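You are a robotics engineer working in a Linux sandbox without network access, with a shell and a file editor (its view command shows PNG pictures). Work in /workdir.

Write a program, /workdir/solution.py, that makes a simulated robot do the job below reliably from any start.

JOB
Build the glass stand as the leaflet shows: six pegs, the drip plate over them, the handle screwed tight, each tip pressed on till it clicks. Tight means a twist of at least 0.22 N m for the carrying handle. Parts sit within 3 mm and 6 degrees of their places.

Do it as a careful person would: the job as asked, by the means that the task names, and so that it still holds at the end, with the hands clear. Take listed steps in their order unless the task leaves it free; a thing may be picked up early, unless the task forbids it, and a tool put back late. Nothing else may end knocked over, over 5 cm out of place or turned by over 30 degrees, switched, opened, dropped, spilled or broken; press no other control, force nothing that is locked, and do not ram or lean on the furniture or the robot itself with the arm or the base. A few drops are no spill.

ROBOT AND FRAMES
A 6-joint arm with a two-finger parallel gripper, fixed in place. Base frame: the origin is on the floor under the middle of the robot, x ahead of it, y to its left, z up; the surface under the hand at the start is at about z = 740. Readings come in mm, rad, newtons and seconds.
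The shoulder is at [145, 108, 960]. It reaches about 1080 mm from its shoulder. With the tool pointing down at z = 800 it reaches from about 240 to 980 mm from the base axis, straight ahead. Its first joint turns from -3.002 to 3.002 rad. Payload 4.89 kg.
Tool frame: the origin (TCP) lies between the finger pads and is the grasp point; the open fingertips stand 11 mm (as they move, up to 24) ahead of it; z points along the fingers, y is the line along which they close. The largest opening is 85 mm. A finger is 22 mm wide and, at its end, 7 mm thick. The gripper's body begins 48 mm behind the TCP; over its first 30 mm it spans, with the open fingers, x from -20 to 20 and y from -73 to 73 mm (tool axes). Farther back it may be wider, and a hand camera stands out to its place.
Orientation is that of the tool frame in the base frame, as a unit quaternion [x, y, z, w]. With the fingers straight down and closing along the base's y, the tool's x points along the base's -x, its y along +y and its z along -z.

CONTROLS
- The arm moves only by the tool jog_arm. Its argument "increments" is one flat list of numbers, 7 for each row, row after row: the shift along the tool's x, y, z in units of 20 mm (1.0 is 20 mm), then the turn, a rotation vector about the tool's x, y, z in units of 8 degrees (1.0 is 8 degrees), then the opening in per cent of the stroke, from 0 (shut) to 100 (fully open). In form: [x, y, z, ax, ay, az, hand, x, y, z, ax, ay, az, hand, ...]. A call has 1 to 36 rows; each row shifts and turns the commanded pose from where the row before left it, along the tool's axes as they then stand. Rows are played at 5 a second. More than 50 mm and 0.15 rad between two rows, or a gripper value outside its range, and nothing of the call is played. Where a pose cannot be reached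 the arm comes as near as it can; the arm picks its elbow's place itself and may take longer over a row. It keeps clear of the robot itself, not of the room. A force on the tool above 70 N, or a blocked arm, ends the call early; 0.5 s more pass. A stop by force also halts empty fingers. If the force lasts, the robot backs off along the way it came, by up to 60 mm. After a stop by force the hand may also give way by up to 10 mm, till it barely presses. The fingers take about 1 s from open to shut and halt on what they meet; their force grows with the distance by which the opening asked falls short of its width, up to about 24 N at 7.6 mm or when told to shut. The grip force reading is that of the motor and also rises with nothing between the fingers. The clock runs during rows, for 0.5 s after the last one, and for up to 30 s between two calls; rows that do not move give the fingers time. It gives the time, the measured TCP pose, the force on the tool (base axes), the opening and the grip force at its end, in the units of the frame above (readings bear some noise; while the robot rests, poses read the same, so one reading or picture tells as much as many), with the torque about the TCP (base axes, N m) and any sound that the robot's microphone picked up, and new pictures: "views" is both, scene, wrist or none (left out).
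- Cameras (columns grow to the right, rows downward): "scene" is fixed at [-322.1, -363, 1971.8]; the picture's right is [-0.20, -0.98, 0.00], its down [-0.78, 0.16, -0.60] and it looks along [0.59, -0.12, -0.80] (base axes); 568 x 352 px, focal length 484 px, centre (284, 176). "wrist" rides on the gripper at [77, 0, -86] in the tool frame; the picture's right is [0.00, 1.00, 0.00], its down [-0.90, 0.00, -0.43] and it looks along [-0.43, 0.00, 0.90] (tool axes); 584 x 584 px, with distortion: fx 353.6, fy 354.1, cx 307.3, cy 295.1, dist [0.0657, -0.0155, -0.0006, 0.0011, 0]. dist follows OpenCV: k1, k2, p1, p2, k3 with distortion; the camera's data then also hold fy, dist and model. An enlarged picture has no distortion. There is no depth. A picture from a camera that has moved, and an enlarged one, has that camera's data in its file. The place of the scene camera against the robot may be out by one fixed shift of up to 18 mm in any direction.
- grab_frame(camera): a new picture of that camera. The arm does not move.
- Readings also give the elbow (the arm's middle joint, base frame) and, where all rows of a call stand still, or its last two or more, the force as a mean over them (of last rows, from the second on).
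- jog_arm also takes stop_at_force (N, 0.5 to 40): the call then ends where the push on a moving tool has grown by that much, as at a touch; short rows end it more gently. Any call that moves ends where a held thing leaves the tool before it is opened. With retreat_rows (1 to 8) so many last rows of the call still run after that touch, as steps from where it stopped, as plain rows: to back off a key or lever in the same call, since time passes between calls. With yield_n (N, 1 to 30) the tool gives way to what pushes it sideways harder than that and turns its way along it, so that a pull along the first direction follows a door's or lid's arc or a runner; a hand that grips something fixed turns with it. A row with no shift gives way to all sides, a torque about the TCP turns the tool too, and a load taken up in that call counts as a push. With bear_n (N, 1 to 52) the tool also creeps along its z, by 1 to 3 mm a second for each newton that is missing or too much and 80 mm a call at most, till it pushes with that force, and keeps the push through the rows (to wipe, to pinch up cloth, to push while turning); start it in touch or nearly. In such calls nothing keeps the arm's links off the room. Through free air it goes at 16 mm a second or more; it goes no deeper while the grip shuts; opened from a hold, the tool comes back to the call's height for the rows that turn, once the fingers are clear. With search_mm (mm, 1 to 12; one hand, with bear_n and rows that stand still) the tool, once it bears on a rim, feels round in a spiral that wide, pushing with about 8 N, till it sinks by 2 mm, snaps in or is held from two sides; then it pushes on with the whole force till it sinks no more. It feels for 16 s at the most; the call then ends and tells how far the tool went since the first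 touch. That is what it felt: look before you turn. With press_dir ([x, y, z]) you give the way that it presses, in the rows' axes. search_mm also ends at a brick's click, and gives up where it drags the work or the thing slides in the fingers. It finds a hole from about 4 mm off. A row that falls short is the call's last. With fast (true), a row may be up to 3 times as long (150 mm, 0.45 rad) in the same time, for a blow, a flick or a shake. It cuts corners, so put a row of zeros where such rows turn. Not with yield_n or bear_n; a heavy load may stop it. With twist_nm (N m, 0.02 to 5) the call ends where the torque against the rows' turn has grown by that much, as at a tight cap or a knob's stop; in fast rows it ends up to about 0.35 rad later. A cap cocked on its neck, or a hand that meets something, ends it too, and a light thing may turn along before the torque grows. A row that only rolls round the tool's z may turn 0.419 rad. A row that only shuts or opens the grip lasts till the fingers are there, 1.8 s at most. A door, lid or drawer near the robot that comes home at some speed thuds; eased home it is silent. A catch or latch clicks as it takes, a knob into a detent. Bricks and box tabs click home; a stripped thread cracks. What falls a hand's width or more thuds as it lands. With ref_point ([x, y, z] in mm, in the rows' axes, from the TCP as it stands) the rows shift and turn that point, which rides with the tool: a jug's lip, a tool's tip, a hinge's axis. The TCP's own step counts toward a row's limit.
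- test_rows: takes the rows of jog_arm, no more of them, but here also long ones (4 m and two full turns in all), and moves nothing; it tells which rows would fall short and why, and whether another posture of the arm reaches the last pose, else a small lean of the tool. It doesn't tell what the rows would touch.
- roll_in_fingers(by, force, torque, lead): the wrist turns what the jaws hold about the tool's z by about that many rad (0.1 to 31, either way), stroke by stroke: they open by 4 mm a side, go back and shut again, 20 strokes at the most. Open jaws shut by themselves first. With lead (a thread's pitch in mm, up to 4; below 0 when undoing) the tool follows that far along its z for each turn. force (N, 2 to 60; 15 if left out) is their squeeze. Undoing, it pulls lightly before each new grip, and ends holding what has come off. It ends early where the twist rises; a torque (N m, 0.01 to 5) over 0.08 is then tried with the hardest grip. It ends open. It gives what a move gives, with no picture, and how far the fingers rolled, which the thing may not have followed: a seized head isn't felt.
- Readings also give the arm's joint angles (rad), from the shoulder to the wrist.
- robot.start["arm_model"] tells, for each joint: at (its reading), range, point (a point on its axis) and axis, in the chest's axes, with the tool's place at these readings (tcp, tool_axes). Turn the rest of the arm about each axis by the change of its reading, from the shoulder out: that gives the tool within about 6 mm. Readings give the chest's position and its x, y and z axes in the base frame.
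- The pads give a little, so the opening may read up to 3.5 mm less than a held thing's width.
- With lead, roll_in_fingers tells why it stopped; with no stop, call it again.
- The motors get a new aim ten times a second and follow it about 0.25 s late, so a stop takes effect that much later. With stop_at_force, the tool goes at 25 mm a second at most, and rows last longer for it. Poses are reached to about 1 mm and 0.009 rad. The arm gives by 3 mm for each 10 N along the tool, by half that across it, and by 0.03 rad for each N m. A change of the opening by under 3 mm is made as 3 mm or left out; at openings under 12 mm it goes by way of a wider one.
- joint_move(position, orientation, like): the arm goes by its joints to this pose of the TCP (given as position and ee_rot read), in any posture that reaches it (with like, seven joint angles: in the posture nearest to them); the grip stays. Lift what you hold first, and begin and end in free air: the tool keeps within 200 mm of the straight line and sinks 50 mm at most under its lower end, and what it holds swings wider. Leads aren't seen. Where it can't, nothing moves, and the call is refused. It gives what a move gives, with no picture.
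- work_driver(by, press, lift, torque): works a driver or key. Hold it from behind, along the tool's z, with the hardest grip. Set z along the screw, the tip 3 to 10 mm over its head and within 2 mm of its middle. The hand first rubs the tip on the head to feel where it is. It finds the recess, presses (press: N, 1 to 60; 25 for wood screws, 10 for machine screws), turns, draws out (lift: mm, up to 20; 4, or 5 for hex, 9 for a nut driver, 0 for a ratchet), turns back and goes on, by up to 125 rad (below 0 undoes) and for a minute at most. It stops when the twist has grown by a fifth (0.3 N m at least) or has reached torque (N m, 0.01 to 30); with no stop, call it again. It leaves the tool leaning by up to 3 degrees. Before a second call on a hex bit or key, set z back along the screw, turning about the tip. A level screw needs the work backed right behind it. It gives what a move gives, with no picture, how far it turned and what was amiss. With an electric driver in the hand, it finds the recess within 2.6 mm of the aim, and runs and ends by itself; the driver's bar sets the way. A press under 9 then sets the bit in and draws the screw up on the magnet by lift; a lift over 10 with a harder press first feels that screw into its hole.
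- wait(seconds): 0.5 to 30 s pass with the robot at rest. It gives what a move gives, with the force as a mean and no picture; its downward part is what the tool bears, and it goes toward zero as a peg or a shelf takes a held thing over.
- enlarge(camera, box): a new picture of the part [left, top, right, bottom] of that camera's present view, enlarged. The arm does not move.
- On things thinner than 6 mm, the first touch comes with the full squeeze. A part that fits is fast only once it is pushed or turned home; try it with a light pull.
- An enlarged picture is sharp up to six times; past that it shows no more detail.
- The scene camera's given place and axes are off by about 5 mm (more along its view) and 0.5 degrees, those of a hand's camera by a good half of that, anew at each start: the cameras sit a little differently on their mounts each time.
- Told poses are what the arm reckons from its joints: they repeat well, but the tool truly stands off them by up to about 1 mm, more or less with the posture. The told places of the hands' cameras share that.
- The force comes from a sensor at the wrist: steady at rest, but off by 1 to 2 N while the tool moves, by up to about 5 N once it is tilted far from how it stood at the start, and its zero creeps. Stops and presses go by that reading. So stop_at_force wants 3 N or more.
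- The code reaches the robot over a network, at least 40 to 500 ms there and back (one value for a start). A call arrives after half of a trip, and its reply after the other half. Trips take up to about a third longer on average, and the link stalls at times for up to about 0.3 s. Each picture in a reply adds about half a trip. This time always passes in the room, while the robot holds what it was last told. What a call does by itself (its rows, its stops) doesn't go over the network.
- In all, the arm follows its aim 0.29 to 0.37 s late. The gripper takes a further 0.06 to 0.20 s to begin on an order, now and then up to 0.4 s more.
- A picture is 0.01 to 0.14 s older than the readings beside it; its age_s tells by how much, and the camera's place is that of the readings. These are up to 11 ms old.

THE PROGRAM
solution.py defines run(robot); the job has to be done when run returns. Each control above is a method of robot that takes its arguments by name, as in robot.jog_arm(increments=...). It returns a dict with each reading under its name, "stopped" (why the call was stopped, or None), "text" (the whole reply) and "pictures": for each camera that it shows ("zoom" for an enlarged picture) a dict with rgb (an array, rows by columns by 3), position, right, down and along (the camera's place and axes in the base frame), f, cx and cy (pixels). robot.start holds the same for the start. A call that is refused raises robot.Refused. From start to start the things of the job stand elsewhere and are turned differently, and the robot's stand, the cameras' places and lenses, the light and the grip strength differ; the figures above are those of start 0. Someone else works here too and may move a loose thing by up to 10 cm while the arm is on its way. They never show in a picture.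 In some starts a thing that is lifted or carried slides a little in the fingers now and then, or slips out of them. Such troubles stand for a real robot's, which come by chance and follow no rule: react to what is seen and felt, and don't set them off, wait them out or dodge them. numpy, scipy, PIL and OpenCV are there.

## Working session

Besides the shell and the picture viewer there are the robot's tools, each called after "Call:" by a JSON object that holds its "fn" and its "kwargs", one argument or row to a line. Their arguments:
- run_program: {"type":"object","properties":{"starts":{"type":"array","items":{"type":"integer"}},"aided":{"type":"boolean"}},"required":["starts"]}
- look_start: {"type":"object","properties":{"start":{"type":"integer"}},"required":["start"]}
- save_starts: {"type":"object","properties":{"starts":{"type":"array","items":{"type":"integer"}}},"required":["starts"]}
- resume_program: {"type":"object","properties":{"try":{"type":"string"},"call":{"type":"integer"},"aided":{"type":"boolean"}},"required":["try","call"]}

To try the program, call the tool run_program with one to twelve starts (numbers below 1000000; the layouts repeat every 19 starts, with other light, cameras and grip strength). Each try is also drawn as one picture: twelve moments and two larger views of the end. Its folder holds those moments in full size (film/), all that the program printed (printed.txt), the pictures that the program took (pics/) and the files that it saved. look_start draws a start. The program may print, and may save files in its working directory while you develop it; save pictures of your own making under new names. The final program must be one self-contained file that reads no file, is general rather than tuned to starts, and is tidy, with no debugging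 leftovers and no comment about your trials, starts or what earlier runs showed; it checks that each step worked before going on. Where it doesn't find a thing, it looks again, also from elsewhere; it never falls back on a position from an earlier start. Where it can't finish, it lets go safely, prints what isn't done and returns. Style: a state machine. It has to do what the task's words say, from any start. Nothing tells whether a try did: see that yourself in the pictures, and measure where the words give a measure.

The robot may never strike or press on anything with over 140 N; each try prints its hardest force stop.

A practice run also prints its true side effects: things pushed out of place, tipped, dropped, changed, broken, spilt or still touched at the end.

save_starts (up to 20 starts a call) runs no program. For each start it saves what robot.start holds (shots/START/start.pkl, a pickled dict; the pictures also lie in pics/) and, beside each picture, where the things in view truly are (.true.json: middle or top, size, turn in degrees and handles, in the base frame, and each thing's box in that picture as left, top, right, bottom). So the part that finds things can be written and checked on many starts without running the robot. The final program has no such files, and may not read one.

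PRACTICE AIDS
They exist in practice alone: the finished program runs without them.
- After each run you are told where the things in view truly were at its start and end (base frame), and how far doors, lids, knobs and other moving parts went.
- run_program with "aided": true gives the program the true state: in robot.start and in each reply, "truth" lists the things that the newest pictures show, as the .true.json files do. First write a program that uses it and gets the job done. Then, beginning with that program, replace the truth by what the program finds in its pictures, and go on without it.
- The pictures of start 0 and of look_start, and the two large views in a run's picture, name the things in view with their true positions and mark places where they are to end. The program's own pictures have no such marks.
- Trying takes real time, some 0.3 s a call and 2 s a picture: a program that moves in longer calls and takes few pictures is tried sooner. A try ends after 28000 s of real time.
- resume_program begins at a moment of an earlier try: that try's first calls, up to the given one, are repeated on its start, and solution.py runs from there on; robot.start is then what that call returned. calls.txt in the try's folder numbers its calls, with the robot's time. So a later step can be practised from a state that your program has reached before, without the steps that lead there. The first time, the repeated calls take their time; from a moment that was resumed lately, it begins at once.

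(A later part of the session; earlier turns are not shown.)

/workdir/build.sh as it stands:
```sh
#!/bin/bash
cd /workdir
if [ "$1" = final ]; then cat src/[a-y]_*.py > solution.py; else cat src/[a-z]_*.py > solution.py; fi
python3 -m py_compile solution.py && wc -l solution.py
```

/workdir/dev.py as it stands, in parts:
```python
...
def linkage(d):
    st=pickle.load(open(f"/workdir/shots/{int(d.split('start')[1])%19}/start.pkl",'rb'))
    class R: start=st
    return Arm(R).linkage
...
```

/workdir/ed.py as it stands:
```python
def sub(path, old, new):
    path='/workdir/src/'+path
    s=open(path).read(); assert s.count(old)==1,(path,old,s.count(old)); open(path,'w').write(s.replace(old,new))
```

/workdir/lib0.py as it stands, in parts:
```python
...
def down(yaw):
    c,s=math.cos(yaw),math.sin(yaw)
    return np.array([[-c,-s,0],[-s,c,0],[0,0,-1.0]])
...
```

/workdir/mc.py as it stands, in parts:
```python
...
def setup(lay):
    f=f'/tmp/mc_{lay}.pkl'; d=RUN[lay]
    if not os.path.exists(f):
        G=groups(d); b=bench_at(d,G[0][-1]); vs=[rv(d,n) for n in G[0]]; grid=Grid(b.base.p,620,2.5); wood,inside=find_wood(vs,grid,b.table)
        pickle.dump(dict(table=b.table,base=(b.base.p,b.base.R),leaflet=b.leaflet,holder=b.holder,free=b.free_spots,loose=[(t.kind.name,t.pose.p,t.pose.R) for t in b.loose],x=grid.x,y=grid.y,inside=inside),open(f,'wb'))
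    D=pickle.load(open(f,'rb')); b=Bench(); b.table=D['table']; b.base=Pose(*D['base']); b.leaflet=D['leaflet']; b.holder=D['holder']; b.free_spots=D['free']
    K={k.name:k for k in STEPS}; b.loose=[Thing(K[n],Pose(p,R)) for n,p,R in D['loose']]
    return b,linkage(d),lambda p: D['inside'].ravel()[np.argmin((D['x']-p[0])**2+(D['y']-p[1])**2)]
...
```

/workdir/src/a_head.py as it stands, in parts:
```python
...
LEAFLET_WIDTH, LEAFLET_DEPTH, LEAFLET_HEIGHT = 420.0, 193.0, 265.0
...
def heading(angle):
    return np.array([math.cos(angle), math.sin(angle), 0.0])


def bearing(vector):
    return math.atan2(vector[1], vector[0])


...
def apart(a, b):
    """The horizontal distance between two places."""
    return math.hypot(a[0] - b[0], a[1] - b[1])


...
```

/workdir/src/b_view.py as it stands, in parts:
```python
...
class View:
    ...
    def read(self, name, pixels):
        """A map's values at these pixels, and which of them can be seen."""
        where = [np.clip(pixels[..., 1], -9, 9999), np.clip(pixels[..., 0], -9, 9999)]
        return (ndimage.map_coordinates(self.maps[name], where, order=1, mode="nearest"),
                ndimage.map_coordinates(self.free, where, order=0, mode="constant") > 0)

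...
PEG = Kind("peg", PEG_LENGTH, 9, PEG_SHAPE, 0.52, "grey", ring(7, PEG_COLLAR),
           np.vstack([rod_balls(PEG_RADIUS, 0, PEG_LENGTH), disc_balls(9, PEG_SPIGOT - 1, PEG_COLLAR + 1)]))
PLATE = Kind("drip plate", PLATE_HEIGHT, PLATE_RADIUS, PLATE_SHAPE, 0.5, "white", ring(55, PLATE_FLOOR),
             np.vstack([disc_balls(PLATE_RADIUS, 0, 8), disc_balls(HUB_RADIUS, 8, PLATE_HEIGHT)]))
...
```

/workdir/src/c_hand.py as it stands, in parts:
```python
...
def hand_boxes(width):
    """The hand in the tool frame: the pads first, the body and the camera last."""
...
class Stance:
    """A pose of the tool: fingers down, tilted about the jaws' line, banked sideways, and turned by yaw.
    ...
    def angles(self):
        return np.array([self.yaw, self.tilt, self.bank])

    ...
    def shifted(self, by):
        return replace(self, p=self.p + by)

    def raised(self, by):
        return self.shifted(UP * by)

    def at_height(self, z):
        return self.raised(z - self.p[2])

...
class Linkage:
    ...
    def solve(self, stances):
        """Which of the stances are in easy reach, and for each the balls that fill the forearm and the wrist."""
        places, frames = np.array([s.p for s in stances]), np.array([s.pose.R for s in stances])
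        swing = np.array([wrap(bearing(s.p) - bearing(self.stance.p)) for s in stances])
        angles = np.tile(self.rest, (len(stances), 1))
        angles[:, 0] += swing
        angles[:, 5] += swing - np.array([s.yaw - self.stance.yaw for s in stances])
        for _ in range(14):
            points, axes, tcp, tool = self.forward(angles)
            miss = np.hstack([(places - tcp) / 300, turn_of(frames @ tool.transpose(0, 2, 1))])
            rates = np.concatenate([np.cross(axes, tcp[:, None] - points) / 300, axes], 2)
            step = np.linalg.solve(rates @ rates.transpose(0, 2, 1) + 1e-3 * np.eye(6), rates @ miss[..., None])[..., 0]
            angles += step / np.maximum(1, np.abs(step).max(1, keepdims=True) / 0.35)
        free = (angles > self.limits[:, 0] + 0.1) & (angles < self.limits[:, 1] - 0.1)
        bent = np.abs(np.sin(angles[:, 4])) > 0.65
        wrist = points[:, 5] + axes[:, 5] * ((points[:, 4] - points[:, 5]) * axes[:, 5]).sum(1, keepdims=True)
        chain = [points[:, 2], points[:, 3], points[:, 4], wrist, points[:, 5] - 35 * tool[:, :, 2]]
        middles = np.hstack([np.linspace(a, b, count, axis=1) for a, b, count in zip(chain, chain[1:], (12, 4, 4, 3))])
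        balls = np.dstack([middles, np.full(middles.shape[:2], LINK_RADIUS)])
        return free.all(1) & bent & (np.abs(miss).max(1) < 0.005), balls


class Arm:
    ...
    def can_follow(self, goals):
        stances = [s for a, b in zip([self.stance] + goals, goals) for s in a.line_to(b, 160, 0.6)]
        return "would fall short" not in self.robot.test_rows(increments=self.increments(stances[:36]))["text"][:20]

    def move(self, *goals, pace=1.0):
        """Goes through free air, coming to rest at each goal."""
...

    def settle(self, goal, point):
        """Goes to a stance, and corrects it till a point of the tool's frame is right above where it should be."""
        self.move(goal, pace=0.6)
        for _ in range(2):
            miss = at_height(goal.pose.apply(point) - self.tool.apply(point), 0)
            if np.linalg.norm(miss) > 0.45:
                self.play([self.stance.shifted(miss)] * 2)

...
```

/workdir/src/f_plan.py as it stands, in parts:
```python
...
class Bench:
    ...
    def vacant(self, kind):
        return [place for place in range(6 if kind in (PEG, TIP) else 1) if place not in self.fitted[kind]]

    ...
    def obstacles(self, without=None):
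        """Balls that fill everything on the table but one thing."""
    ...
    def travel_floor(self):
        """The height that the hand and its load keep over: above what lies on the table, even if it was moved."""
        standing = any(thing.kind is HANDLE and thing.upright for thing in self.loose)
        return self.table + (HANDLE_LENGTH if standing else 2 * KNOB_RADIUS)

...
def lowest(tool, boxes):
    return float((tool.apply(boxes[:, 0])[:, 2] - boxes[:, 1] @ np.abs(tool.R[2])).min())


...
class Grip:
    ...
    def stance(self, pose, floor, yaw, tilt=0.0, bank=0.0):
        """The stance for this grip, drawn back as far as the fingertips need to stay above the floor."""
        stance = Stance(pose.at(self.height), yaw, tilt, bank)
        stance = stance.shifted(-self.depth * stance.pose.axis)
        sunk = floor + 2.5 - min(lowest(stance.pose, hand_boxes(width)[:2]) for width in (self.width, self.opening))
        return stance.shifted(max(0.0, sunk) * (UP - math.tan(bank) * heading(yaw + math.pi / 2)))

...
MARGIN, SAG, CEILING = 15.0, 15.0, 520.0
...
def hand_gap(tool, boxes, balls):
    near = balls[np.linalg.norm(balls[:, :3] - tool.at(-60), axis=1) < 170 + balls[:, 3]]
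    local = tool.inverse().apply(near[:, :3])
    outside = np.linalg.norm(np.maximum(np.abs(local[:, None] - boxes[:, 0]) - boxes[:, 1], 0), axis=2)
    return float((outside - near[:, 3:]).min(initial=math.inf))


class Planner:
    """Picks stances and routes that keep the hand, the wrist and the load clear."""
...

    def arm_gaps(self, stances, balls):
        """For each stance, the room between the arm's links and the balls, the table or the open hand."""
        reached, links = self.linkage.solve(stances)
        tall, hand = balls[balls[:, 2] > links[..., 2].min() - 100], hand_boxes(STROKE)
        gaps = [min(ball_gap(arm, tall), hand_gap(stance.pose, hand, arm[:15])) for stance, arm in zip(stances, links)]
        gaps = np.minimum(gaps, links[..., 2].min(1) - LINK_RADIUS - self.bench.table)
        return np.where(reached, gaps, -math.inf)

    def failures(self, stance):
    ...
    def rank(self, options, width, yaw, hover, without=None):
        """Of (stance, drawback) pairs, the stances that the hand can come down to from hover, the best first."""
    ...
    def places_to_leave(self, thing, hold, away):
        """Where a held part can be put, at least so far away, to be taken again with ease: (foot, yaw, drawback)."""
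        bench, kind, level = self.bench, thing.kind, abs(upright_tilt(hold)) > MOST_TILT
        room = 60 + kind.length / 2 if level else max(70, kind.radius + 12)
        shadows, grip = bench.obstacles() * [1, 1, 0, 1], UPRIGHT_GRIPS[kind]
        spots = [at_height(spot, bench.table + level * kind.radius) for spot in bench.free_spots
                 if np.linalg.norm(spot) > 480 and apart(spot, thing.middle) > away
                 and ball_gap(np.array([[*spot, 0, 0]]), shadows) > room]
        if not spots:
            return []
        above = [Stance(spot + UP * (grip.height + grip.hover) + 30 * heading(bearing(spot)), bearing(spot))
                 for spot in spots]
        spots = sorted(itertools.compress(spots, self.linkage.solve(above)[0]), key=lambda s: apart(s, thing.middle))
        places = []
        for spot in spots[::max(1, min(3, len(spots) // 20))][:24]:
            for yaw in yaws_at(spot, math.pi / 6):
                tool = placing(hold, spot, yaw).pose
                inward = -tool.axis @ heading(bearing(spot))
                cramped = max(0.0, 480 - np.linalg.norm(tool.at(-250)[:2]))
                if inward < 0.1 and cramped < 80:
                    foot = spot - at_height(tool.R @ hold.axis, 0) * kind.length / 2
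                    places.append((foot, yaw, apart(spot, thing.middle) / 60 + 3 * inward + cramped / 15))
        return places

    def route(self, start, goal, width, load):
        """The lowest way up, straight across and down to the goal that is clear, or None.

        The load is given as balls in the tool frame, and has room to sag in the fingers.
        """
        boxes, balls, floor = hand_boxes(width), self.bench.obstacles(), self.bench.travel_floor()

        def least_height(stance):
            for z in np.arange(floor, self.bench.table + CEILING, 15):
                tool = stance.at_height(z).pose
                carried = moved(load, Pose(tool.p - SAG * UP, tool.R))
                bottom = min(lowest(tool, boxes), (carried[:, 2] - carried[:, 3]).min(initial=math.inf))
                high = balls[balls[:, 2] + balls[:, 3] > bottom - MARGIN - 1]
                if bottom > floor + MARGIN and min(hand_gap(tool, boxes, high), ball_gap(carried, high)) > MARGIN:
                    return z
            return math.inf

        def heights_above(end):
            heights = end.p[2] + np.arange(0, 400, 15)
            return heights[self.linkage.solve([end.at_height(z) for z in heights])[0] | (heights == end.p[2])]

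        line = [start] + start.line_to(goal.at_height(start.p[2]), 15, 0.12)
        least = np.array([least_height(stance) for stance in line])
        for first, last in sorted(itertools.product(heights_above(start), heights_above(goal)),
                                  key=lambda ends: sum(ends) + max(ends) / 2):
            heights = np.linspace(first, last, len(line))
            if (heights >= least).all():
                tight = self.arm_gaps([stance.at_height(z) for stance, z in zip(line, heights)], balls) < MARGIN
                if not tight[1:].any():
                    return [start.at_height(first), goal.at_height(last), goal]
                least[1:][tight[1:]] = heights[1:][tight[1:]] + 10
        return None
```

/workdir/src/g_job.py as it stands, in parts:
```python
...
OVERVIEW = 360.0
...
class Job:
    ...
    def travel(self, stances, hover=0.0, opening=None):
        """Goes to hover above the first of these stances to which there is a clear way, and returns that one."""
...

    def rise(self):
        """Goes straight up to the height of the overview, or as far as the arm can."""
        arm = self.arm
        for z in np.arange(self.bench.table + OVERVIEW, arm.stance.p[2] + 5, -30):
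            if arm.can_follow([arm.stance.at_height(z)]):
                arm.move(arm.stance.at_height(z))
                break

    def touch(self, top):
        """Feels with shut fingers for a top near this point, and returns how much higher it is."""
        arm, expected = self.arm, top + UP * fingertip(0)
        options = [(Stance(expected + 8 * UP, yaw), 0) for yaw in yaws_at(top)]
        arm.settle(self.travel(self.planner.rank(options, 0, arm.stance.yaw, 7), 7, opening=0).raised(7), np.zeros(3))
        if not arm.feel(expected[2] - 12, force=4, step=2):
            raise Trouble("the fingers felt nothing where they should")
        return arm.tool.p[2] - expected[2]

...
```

```bash
cd /workdir && cat > /tmp/p1.py <<'EOF'
from ed import sub
sub('c_hand.py', '''        """Which of the stances are in easy reach, and for each the balls that fill the forearm and the wrist."""
''', '''        """For each stance, its ease and the balls that fill the forearm and the wrist.

        The ease is above zero where the joints are clear of their limits and the wrist is well bent.
        """
''')
sub('c_hand.py', '''        free = (angles > self.limits[:, 0] + 0.1) & (angles < self.limits[:, 1] - 0.1)
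        bent = np.abs(np.sin(angles[:, 4])) > 0.65
''', '''        free = np.minimum(angles - self.limits[:, 0], self.limits[:, 1] - angles).min(1)
        ease = np.minimum(free - 0.1, np.abs(np.sin(angles[:, 4])) - 0.65)
''')
sub('c_hand.py', '''        return free.all(1) & bent & (np.abs(miss).max(1) < 0.005), balls
''', '''        return np.where(np.abs(miss).max(1) < 0.005, ease, -math.inf), balls
''')
sub('f_plan.py', '''    def arm_gaps(self, stances, balls):
''', '''    def arm_gaps(self, stances, balls, least_ease=0.0):
''')
sub('f_plan.py', '''        reached, links = self.linkage.solve(stances)
''', '''        ease, links = self.linkage.solve(stances)
''')
sub('f_plan.py', '''        return np.where(reached, gaps, -math.inf)
''', '''        return np.where(ease > least_ease, gaps, -math.inf)
''')
sub('f_plan.py', '''        spots = sorted(itertools.compress(spots, self.linkage.solve(above)[0]), key=lambda s: apart(s, thing.middle))
''', '''        spots = itertools.compress(spots, self.linkage.solve(above)[0] > 0)
        spots = sorted(spots, key=lambda spot: apart(spot, thing.middle))
''')
sub('f_plan.py', '''        The load is given as balls in the tool frame, and has room to sag in the fingers.
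        """
        boxes, balls, floor = hand_boxes(width), self.bench.obstacles(), self.bench.travel_floor()
''', '''        The load is given as balls in the tool frame, and has room to sag in the fingers.
        An arm that starts in an awkward posture may stay about as awkward on the way.
        """
        boxes, balls, floor = hand_boxes(width), self.bench.obstacles(), self.bench.travel_floor()
        least_ease = np.clip(self.linkage.solve([start])[0][0] - 0.03, -0.2, 0)
''')
sub('f_plan.py', '''            return heights[self.linkage.solve([end.at_height(z) for z in heights])[0] | (heights == end.p[2])]
''', '''            ease = self.linkage.solve([end.at_height(z) for z in heights])[0]
            return heights[(ease > least_ease) | (heights == end.p[2])]
''')
sub('f_plan.py', '''                tight = self.arm_gaps([stance.at_height(z) for stance, z in zip(line, heights)], balls) < MARGIN
''', '''                across = [stance.at_height(z) for stance, z in zip(line, heights)]
                tight = self.arm_gaps(across, balls, least_ease) < MARGIN
''')
sub('g_job.py', '''        """Goes straight up to the height of the overview, or as far as the arm can."""
''', '''        """Goes straight up to the height of the overview, or as far as the arm can, and points the fingers down."""
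''')
sub('g_job.py', '''                arm.move(arm.stance.at_height(z))
                break

    def touch''', '''                arm.move(arm.stance.at_height(z))
                break
        plumb = Stance(arm.stance.p, arm.stance.yaw)
        if plumb.p[2] > self.bench.table + LEAFLET_HEIGHT + MARGIN and arm.can_follow([plumb]):
            arm.move(plumb)

    def touch''')
EOF
python3 /tmp/p1.py && grep -n "solve(" src/*.py mc.py && cat mc.py | head -70
```

```text
src/c_hand.py:99:    def solve(self, stances):
src/c_hand.py:113:            step = np.linalg.solve(rates @ rates.transpose(0, 2, 1) + 1e-3 * np.eye(6), rates @ miss[..., None])[..., 0]
src/f_plan.py:259:        ease, links = self.linkage.solve(stances)
src/f_plan.py:303:        spots = itertools.compress(spots, self.linkage.solve(above)[0] > 0)
src/f_plan.py:323:        least_ease = np.clip(self.linkage.solve([start])[0][0] - 0.03, -0.2, 0)
src/f_plan.py:337:            ease = self.linkage.solve([end.at_height(z) for z in heights])[0]
# Monte Carlo: move a thing by up to 100 mm and see whether the planner has a way
from t55 import *
from multiprocessing import Pool
RUN={**{s%19:f'020_start{s}' for s in range(114,124)},**{s%19:f'023_start{s}' for s in list(range(124,133))+[141]}}
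def setup(lay):
    f=f'/tmp/mc_{lay}.pkl'; d=RUN[lay]
    if not os.path.exists(f):
        G=groups(d); b=bench_at(d,G[0][-1]); vs=[rv(d,n) for n in G[0]]; grid=Grid(b.base.p,620,2.5); wood,inside=find_wood(vs,grid,b.table)
        pickle.dump(dict(table=b.table,base=(b.base.p,b.base.R),leaflet=b.leaflet,holder=b.holder,free=b.free_spots,loose=[(t.kind.name,t.pose.p,t.pose.R) for t in b.loose],x=grid.x,y=grid.y,inside=inside),open(f,'wb'))
    D=pickle.load(open(f,'rb')); b=Bench(); b.table=D['table']; b.base=Pose(*D['base']); b.leaflet=D['leaflet']; b.holder=D['holder']; b.free_spots=D['free']
    K={k.name:k for k in STEPS}; b.loose=[Thing(K[n],Pose(p,R)) for n,p,R in D['loose']]
    return b,linkage(d),lambda p: D['inside'].ravel()[np.argmin((D['x']-p[0])**2+(D['y']-p[1])**2)]
def go(P,start,stances,hover,width,load):
    for s in stances[:12]:
        if P.route(start,s.raised(hover),width,load): return s
def take(P,b,thing,start,depth=0):
    ways=P.ways_to_take(thing,start.yaw)
    if not ways: return 'NOROOM'
    s=go(P,start,[w[1] for w in ways],ways[0][0].hover,ways[0][0].opening,np.zeros((0,4)))
    if s is None: return 'NOWAY'
    grip=next(g for g,x in ways if x is s); hold=s.pose.inverse()@thing.pose; k=thing.kind
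    if k is not PLATE:
        ax=unit(hold.axis*[1,0,1]); hold=Pose(hold.at(grip.height)*[1,0,1]-ax*grip.height,np.column_stack([np.cross([0,1,0],ax),[0,1,0],ax]))
    if abs(upright_tilt(hold))<STEPS[k].tilt: return 'ok'
    if depth>2: return 'LOOP'
    b.loose.remove(thing); opts=P.places_to_leave(thing,hold,0)
    if not opts: return 'NOSPOT'
    R=P.rank([(placing(hold,f,y),dr) for f,y,dr in opts],grip.opening,s.yaw,45)
    t=go(P,s,R,45,grip.opening,moved(k.balls,hold))
    if t is None: return f'NOPLACE{len(opts)}/{len(R)}'
    left=t.pose@hold; new=Thing(k,Pose.upright(left.p,left.yaw) if left.lean<.5 else Pose.along(left.p,left.axis)); b.loose.append(new)
    return ('s' if new.upright else 'l')+take(P,b,new,t,depth+1)
def one(a):
    lay,kn,seed=a; rng=np.random.default_rng(seed*100+lay); b,L,inside=setup(lay); order=list(STEPS); lying=kn=='lyingtip'; k={x.name:x for x in STEPS}['tip' if lying else kn]
    for x in order[:order.index(k)]: b.fitted[x]=set(b.vacant(x)); b.loose=[t for t in b.loose if t.kind is not x]
    T=[t for t in b.loose if t.kind is k]; rng.shuffle(T)
    if k is TIP:
        n=rng.integers(0,6); b.fitted[TIP]=set(range(n))
        for t in T[1:n+1]: b.loose.remove(t)
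    t=T[0]; p0=t.pose
    for _ in range(200):
        sh=heading(rng.uniform(0,7))*(rng.uniform(50,100) if seed else 0); t.pose=Pose(p0.p+sh,p0.R)
        if lying: t.pose=Pose.along(t.pose.p+UP*12.5,heading(rng.uniform(0,7)))
        if not seed or inside(t.middle)>min(k.radius,60)+10 and ball_gap(t.balls,b.obstacles(t))>8: break
    P=Planner(L,b); start=Stance(at_height(b.base.p,b.table+360),bearing(b.base.p)+1.57); pos=t.middle.copy()
    near=ball_gap(t.balls,b.obstacles(t))
    return lay,kn,seed,take(P,b,t,start),pos.round(),round(np.hypot(*pos[:2])),round(apart(pos,b.base.p)),round(near)
if __name__=='__main__':
    import collections
    kn=sys.argv[1]; J=[(l,kn,s) for l in range(19) for s in range(int(sys.argv[2]))]
    with Pool(2) as p: O=p.map(one,J,chunksize=int(sys.argv[2]))
    print(kn,collections.Counter(re.sub(r'[\d/]','',o[3]) for o in O))
    for o in O:
        if not o[3].endswith('ok'): print(*o)
```

```bash
cd /workdir && cat > t81.py <<'EOF'
from mc import *
def stuck(a):
    lay,seed=a; rng=np.random.default_rng(seed*100+lay); b,L,inside=setup(lay)
    for x in (PEG,PLATE): b.fitted[x]=set(b.vacant(x)); b.loose=[t for t in b.loose if t.kind is not x]
    P=Planner(L,b)
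    for _ in range(3000):
        spot=b.free_spots[rng.integers(len(b.free_spots))]
        s=Stance(at_height(spot,b.table+rng.uniform(30,120)),bearing(spot)+rng.uniform(-3.6,3.6),rng.choice([0,rng.uniform(-1.4,1.4)]),0)
        e=L.solve([s])[0][0]
        if -0.1<e<0.05 and P.arm_gaps([s],b.obstacles(),-1)[0]>2 and hand_gap(s.pose,hand_boxes(60),b.obstacles())>2 and lowest(s.pose,hand_boxes(60))>b.table: break
    else: return lay,seed,'none'
    ahead,reach=bearing(b.base.p),np.linalg.norm(b.base.p[:2])
    def ok(s):
        n=0
        for angle in (0.42,0.08,-0.26,-0.6):
            place=(reach-30)*heading(ahead+angle); st=Stance(at_height(place,b.table+360),ahead+angle+math.pi/2)
            n+=any(P.route(s,st.shifted(by*heading(bearing(place))),85,np.zeros((0,4))) for by in (0,-50,50,-110,110,180))
        return n
    up=s.at_height(b.table+360)
    return lay,seed,(ok(s),ok(Stance(up.p,up.yaw))),s.p.round(),s.angles.round(2),round(e,2),round(L.solve([Stance(up.p,up.yaw)])[0][0],2)
if __name__=='__main__':
    import collections
    with Pool(2) as p: O=p.map(stuck,[(l,s) for l in range(19) for s in range(4)])
    print(collections.Counter(o[2] for o in O))
    for o in O:
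        if o[2]!='none' and min(o[2])==0: print(*o)
EOF
time python3 t81.py
```

```text
Counter({(4, 4): 39, (4, 0): 19, (0, 4): 8, (0, 0): 4, (2, 4): 2, (1, 0): 2, (1, 4): 2})
0 3 (0, 0) [ 354. -874.  777.] [-1.57  0.    0.  ] 0.01 -inf
1 0 (4, 0) [ 960. -151.  857.] [-0.04  0.    0.  ] 0.04 -inf
1 2 (1, 0) [930.  -1. 858.] [-0.86 -1.3   0.  ] -0.01 -inf
1 3 (0, 0) [ 180. -841.  794.] [-3.02 -0.96  0.  ] -0.07 -inf
2 0 (0, 4) [ 215. -576.  836.] [-3.46 -1.25  0.  ] 0.01 0.35
2 1 (4, 0) [ 425. -876.  812.] [1.7  0.18 0.  ] -0.06 -inf
2 2 (4, 0) [ 935. -216.  831.] [2.62 0.8  0.  ] -0.07 -inf
2 3 (4, 0) [ 905. -156.  779.] [2.52 1.06 0.  ] -0.0 -inf
3 1 (4, 0) [ 965. -185.  816.] [ 1.19 -0.99  0.  ] -0.08 -inf
3 3 (1, 0) [ 935. -125.  803.] [1.41 0.84 0.  ] 0.02 -inf
4 2 (4, 0) [ 810. -400.  787.] [-3.63  0.    0.  ] -0.03 -inf
4 3 (0, 4) [ 150. -670.  859.] [-3.64 -1.33  0.  ] 0.02 0.35
5 1 (0, 0) [ 305. -815.  806.] [-3.09 -0.88  0.  ] 0.03 -inf
5 2 (0, 4) [785.  -5. 817.] [-2.   -1.16  0.  ] -0.05 0.35
5 3 (4, 0) [ 275. -875.  800.] [1.53 0.   0.  ] -0.06 -inf
8 2 (4, 0) [979. -19. 841.] [2.49 1.25 0.  ] 0.04 -inf
8 3 (0, 4) [ 829. -289.  821.] [-2.16 -1.01  0.  ] -0.06 0.18
9 0 (4, 0) [1024. -174.  852.] [2.43 1.17 0.  ] 0.03 -inf
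10 0 (4, 0) [ 483. -815.  831.] [-3.52  0.    0.  ] -0.07 -inf
10 1 (0, 4) [ 213. -725.  853.] [-3.95  1.3   0.  ] -0.08 0.35
11 2 (4, 0) [ 969. -199.  836.] [-0.44 -0.05  0.  ] -0.04 -inf
12 1 (4, 0) [ 954. -145.  780.] [-2.11  0.8   0.  ] 0.04 -inf
14 2 (4, 0) [ 245. -864.  808.] [-4.55  0.    0.  ] -0.08 -inf
15 0 (4, 0) [ 304. -815.  813.] [-0.05 -0.83  0.  ] 0.03 -inf
15 2 (4, 0) [ 904. -365.  806.] [1.2  0.39 0.  ] 0.02 -inf
15 3 (4, 0) [ 304. -815.  859.] [-4.36  0.    0.  ] 0.03 -inf
16 0 (4, 0) [ 364. -834.  771.] [1.54 0.99 0.  ] -0.02 -inf
17 0 (0, 4) [ 640. -150.  818.] [-2.96  1.14  0.  ] -0.01 0.35
17 1 (0, 0) [ 370. -900.  804.] [-2.2  -0.22  0.  ] -0.06 -inf
17 2 (4, 0) [ 940. -120.  831.] [-2.14  0.86  0.  ] 0.01 -inf
17 3 (4, 0) [970. -30. 838.] [ 0.53 -1.2   0.  ] 0.02 -inf
18 0 (0, 4) [678. -30. 852.] [1.48 0.97 0.  ] -0.07 0.35
18 2 (0, 4) [768.  60. 797.] [1.55 0.81 0.  ] 0.05 0.35
real	0m47.742s
user	1m27.222s
sys	0m0.190s
```

```bash
cd /workdir && cat > /tmp/p2.py <<'EOF'
from ed import sub
sub('c_hand.py', '''        return np.where(np.abs(miss).max(1) < 0.005, ease, -math.inf), balls
''', '''        return np.where(np.abs(miss).max(1) < 0.005, ease, -math.inf), balls

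    def ease(self, stances):
        return self.solve(stances)[0]

    def least_ease(self, start):
        """The ease to ask for on a way from this start: an arm in an awkward posture may stay about as awkward."""
        return np.clip(self.ease([start])[0] - 0.03, -0.2, 0)
''')
sub('c_hand.py', '''    def settle(self, goal, point):
''', '''    def try_move(self, goal):
        """Goes straight to the goal if the arm gets there with ease. Returns whether it did."""
        possible = self.linkage.ease([goal])[0] > self.linkage.least_ease(self.stance) and self.can_follow([goal])
        if possible:
            self.move(goal)
        return possible

    def settle(self, goal, point):
''')
sub('f_plan.py', '''        spots = itertools.compress(spots, self.linkage.solve(above)[0] > 0)
        spots = sorted(spots, key=lambda spot: apart(spot, thing.middle))
''', '''        spots = sorted(itertools.compress(spots, self.linkage.ease(above) > 0), key=lambda s: apart(s, thing.middle))
''')
sub('f_plan.py', '''        An arm that starts in an awkward posture may stay about as awkward on the way.
''', '')
sub('f_plan.py', '''np.clip(self.linkage.solve([start])[0][0] - 0.03, -0.2, 0)''', 'self.linkage.least_ease(start)')
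sub('f_plan.py', '''            ease = self.linkage.solve([end.at_height(z) for z in heights])[0]
''', '''            ease = self.linkage.ease([end.at_height(z) for z in heights])
''')
sub('g_job.py', '''            if arm.can_follow([arm.stance.at_height(z)]):
                arm.move(arm.stance.at_height(z))
                break
        plumb = Stance(arm.stance.p, arm.stance.yaw)
        if plumb.p[2] > self.bench.table + LEAFLET_HEIGHT + MARGIN and arm.can_follow([plumb]):
            arm.move(plumb)
''', '''            if arm.try_move(arm.stance.at_height(z)):
                break
        if arm.stance.p[2] > self.bench.table + LEAFLET_HEIGHT + MARGIN:
            arm.try_move(Stance(arm.stance.p, arm.stance.yaw))
''')
EOF
python3 /tmp/p2.py && cat > t81.py <<'EOF'
from mc import *
def stuck(a):
    lay,seed=a; rng=np.random.default_rng(seed*100+lay); b,L,inside=setup(lay)
    for x in (PEG,PLATE): b.fitted[x]=set(b.vacant(x)); b.loose=[t for t in b.loose if t.kind is not x]
    P=Planner(L,b); none=np.zeros((0,4))
    for _ in range(3000):
        spot=b.free_spots[rng.integers(len(b.free_spots))]
        s=Stance(at_height(spot,b.table+rng.uniform(30,120)),bearing(spot)+rng.uniform(-3.6,3.6),rng.choice([0,rng.uniform(-1.4,1.4)]),0)
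        e=L.ease([s,s.raised(45)]).min()
        if 0<e<0.15 and P.rank([(s,0)],60,0,45):
            for k in range(4):
                o=Stance(at_height(b.base.p,b.table+360),bearing(b.base.p)+rng.uniform(-2,2))
                if P.route(o,s.raised(45),60,none): break
            else: continue
            if s.tilt: s=replace(s,tilt=s.tilt+rng.uniform(-.08,.08))
            break
    else: return lay,seed,'none'
    ahead,reach=bearing(b.base.p),np.linalg.norm(b.base.p[:2])
    def ok(s):
        n=0
        for angle in (0.42,0.08,-0.26,-0.6):
            place=(reach-30)*heading(ahead+angle); st=Stance(at_height(place,b.table+360),ahead+angle+math.pi/2)
            n+=any(P.route(s,st.shifted(by*heading(bearing(place))),85,none) for by in (0,-50,50,-110,110,180))
        return n
    up=s
    for z in np.arange(b.table+360,s.p[2]+5,-30):
        if L.ease([s.at_height(z)])[0]>L.least_ease(s): up=s.at_height(z); break
    pl=Stance(up.p,up.yaw)
    if up.p[2]>b.table+280 and L.ease([pl])[0]>L.least_ease(up): up=pl
    return lay,seed,(ok(s),ok(up)),s.p.round(),s.angles.round(2),round(e,2),up.p[2],up.tilt,round(L.ease([up])[0],2)
if __name__=='__main__':
    import collections
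    with Pool(2) as p: O=p.map(stuck,[(l,s) for l in range(19) for s in range(10)])
    print(collections.Counter(o[2] for o in O))
    for o in O:
        if o[2]!='none' and o[2][1]==0: print(*o)
EOF
time python3 t81.py
```

```text
Counter({(4, 4): 178, (0, 0): 3, (4, 1): 3, (4, 2): 2, (4, 3): 1, (0, 4): 1, (1, 4): 1, (1, 0): 1})
10 3 (1, 0) [ 363. -755.  858.] [-2.49  0.96  0.  ] 0.13 889.46 0.9566950232672168 0.1
10 6 (0, 0) [ 873. -155.  845.] [-2.04 -0.91  0.  ] 0.04 919.46 -0.9073195339574105 0.02
16 2 (0, 0) [ 424. -834.  784.] [0.19 0.17 0.  ] 0.05 799.46 0.17021245369437515 0.04
16 5 (0, 0) [ 634. -534.  805.] [-2.12  1.23  0.  ] 0.01 949.46 1.2339261722192798 -0.01
real	0m46.614s
user	1m31.715s
sys	0m0.310s
```

```bash
cd /workdir && cat > /tmp/p3.py <<'EOF'
from ed import sub
sub('c_hand.py', '''    def try_move(self, goal):
        """Goes straight to the goal if the arm gets there with ease. Returns whether it did."""
        possible = self.linkage.ease([goal])[0] > self.linkage.least_ease(self.stance) and self.can_follow([goal])
        if possible:
            self.move(goal)
        return possible

''', '')
import re
s=open('/workdir/src/g_job.py').read()
a=s.index('    def rise(self):'); b=s.index('    def touch(self')
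s=s[:a]+'''    def rise(self):
        """Goes straight up as far as the arm easily can, and on to the height of the overview, fingers down."""
        arm, linkage, top = self.arm, self.arm.linkage, self.bench.table + OVERVIEW
        for goal in map(arm.stance.at_height, np.arange(top, arm.stance.p[2] + 5, -30)):
            if linkage.ease([goal])[0] > linkage.least_ease(arm.stance) and arm.can_follow([goal]):
                arm.move(goal)
                break
        plumb = Stance(at_height(arm.stance.p, top), arm.stance.yaw)
        with contextlib.suppress(NoWay):
            self.travel([plumb.shifted(by * heading(bearing(plumb.p))) for by in (0, -100, 100, -200, 200, -300)])

'''+s[b:]
open('/workdir/src/g_job.py','w').write(s)
s=open('/workdir/t81.py').read()
s=s.replace('''    pl=Stance(up.p,up.yaw)
    if up.p[2]>b.table+280 and L.ease([pl])[0]>L.least_ease(up): up=pl
''','''    pl=Stance(at_height(up.p,b.table+360),up.yaw)
    up=next((g for g in (pl.shifted(by*heading(bearing(pl.p))) for by in (0,-100,100,-200,200,-300)) if P.route(up,g,60,none)),up)
''').replace('range(10)','range(20)')
open('/workdir/t81.py','w').write(s)
EOF
python3 /tmp/p3.py && time python3 t81.py
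```

```text
Counter({(4, 4): 367, (0, 4): 8, (1, 4): 2, (0, 0): 2, (3, 4): 1})
9 11 (0, 0) [ 784. -174.  818.] [ 2.08 -0.93  0.  ] 0.09 829.46 -0.9298542071302431 -0.13
16 2 (0, 0) [ 424. -834.  784.] [0.19 0.17 0.  ] 0.05 799.46 0.17021245369437515 0.04
real	1m45.194s
user	3m14.741s
sys	0m0.475s
```

```bash
cd /workdir && ./build.sh && awk 'length>120' src/[a-y]*.py; cp -r src old/src_2255
```

```text
1773 solution.py
```

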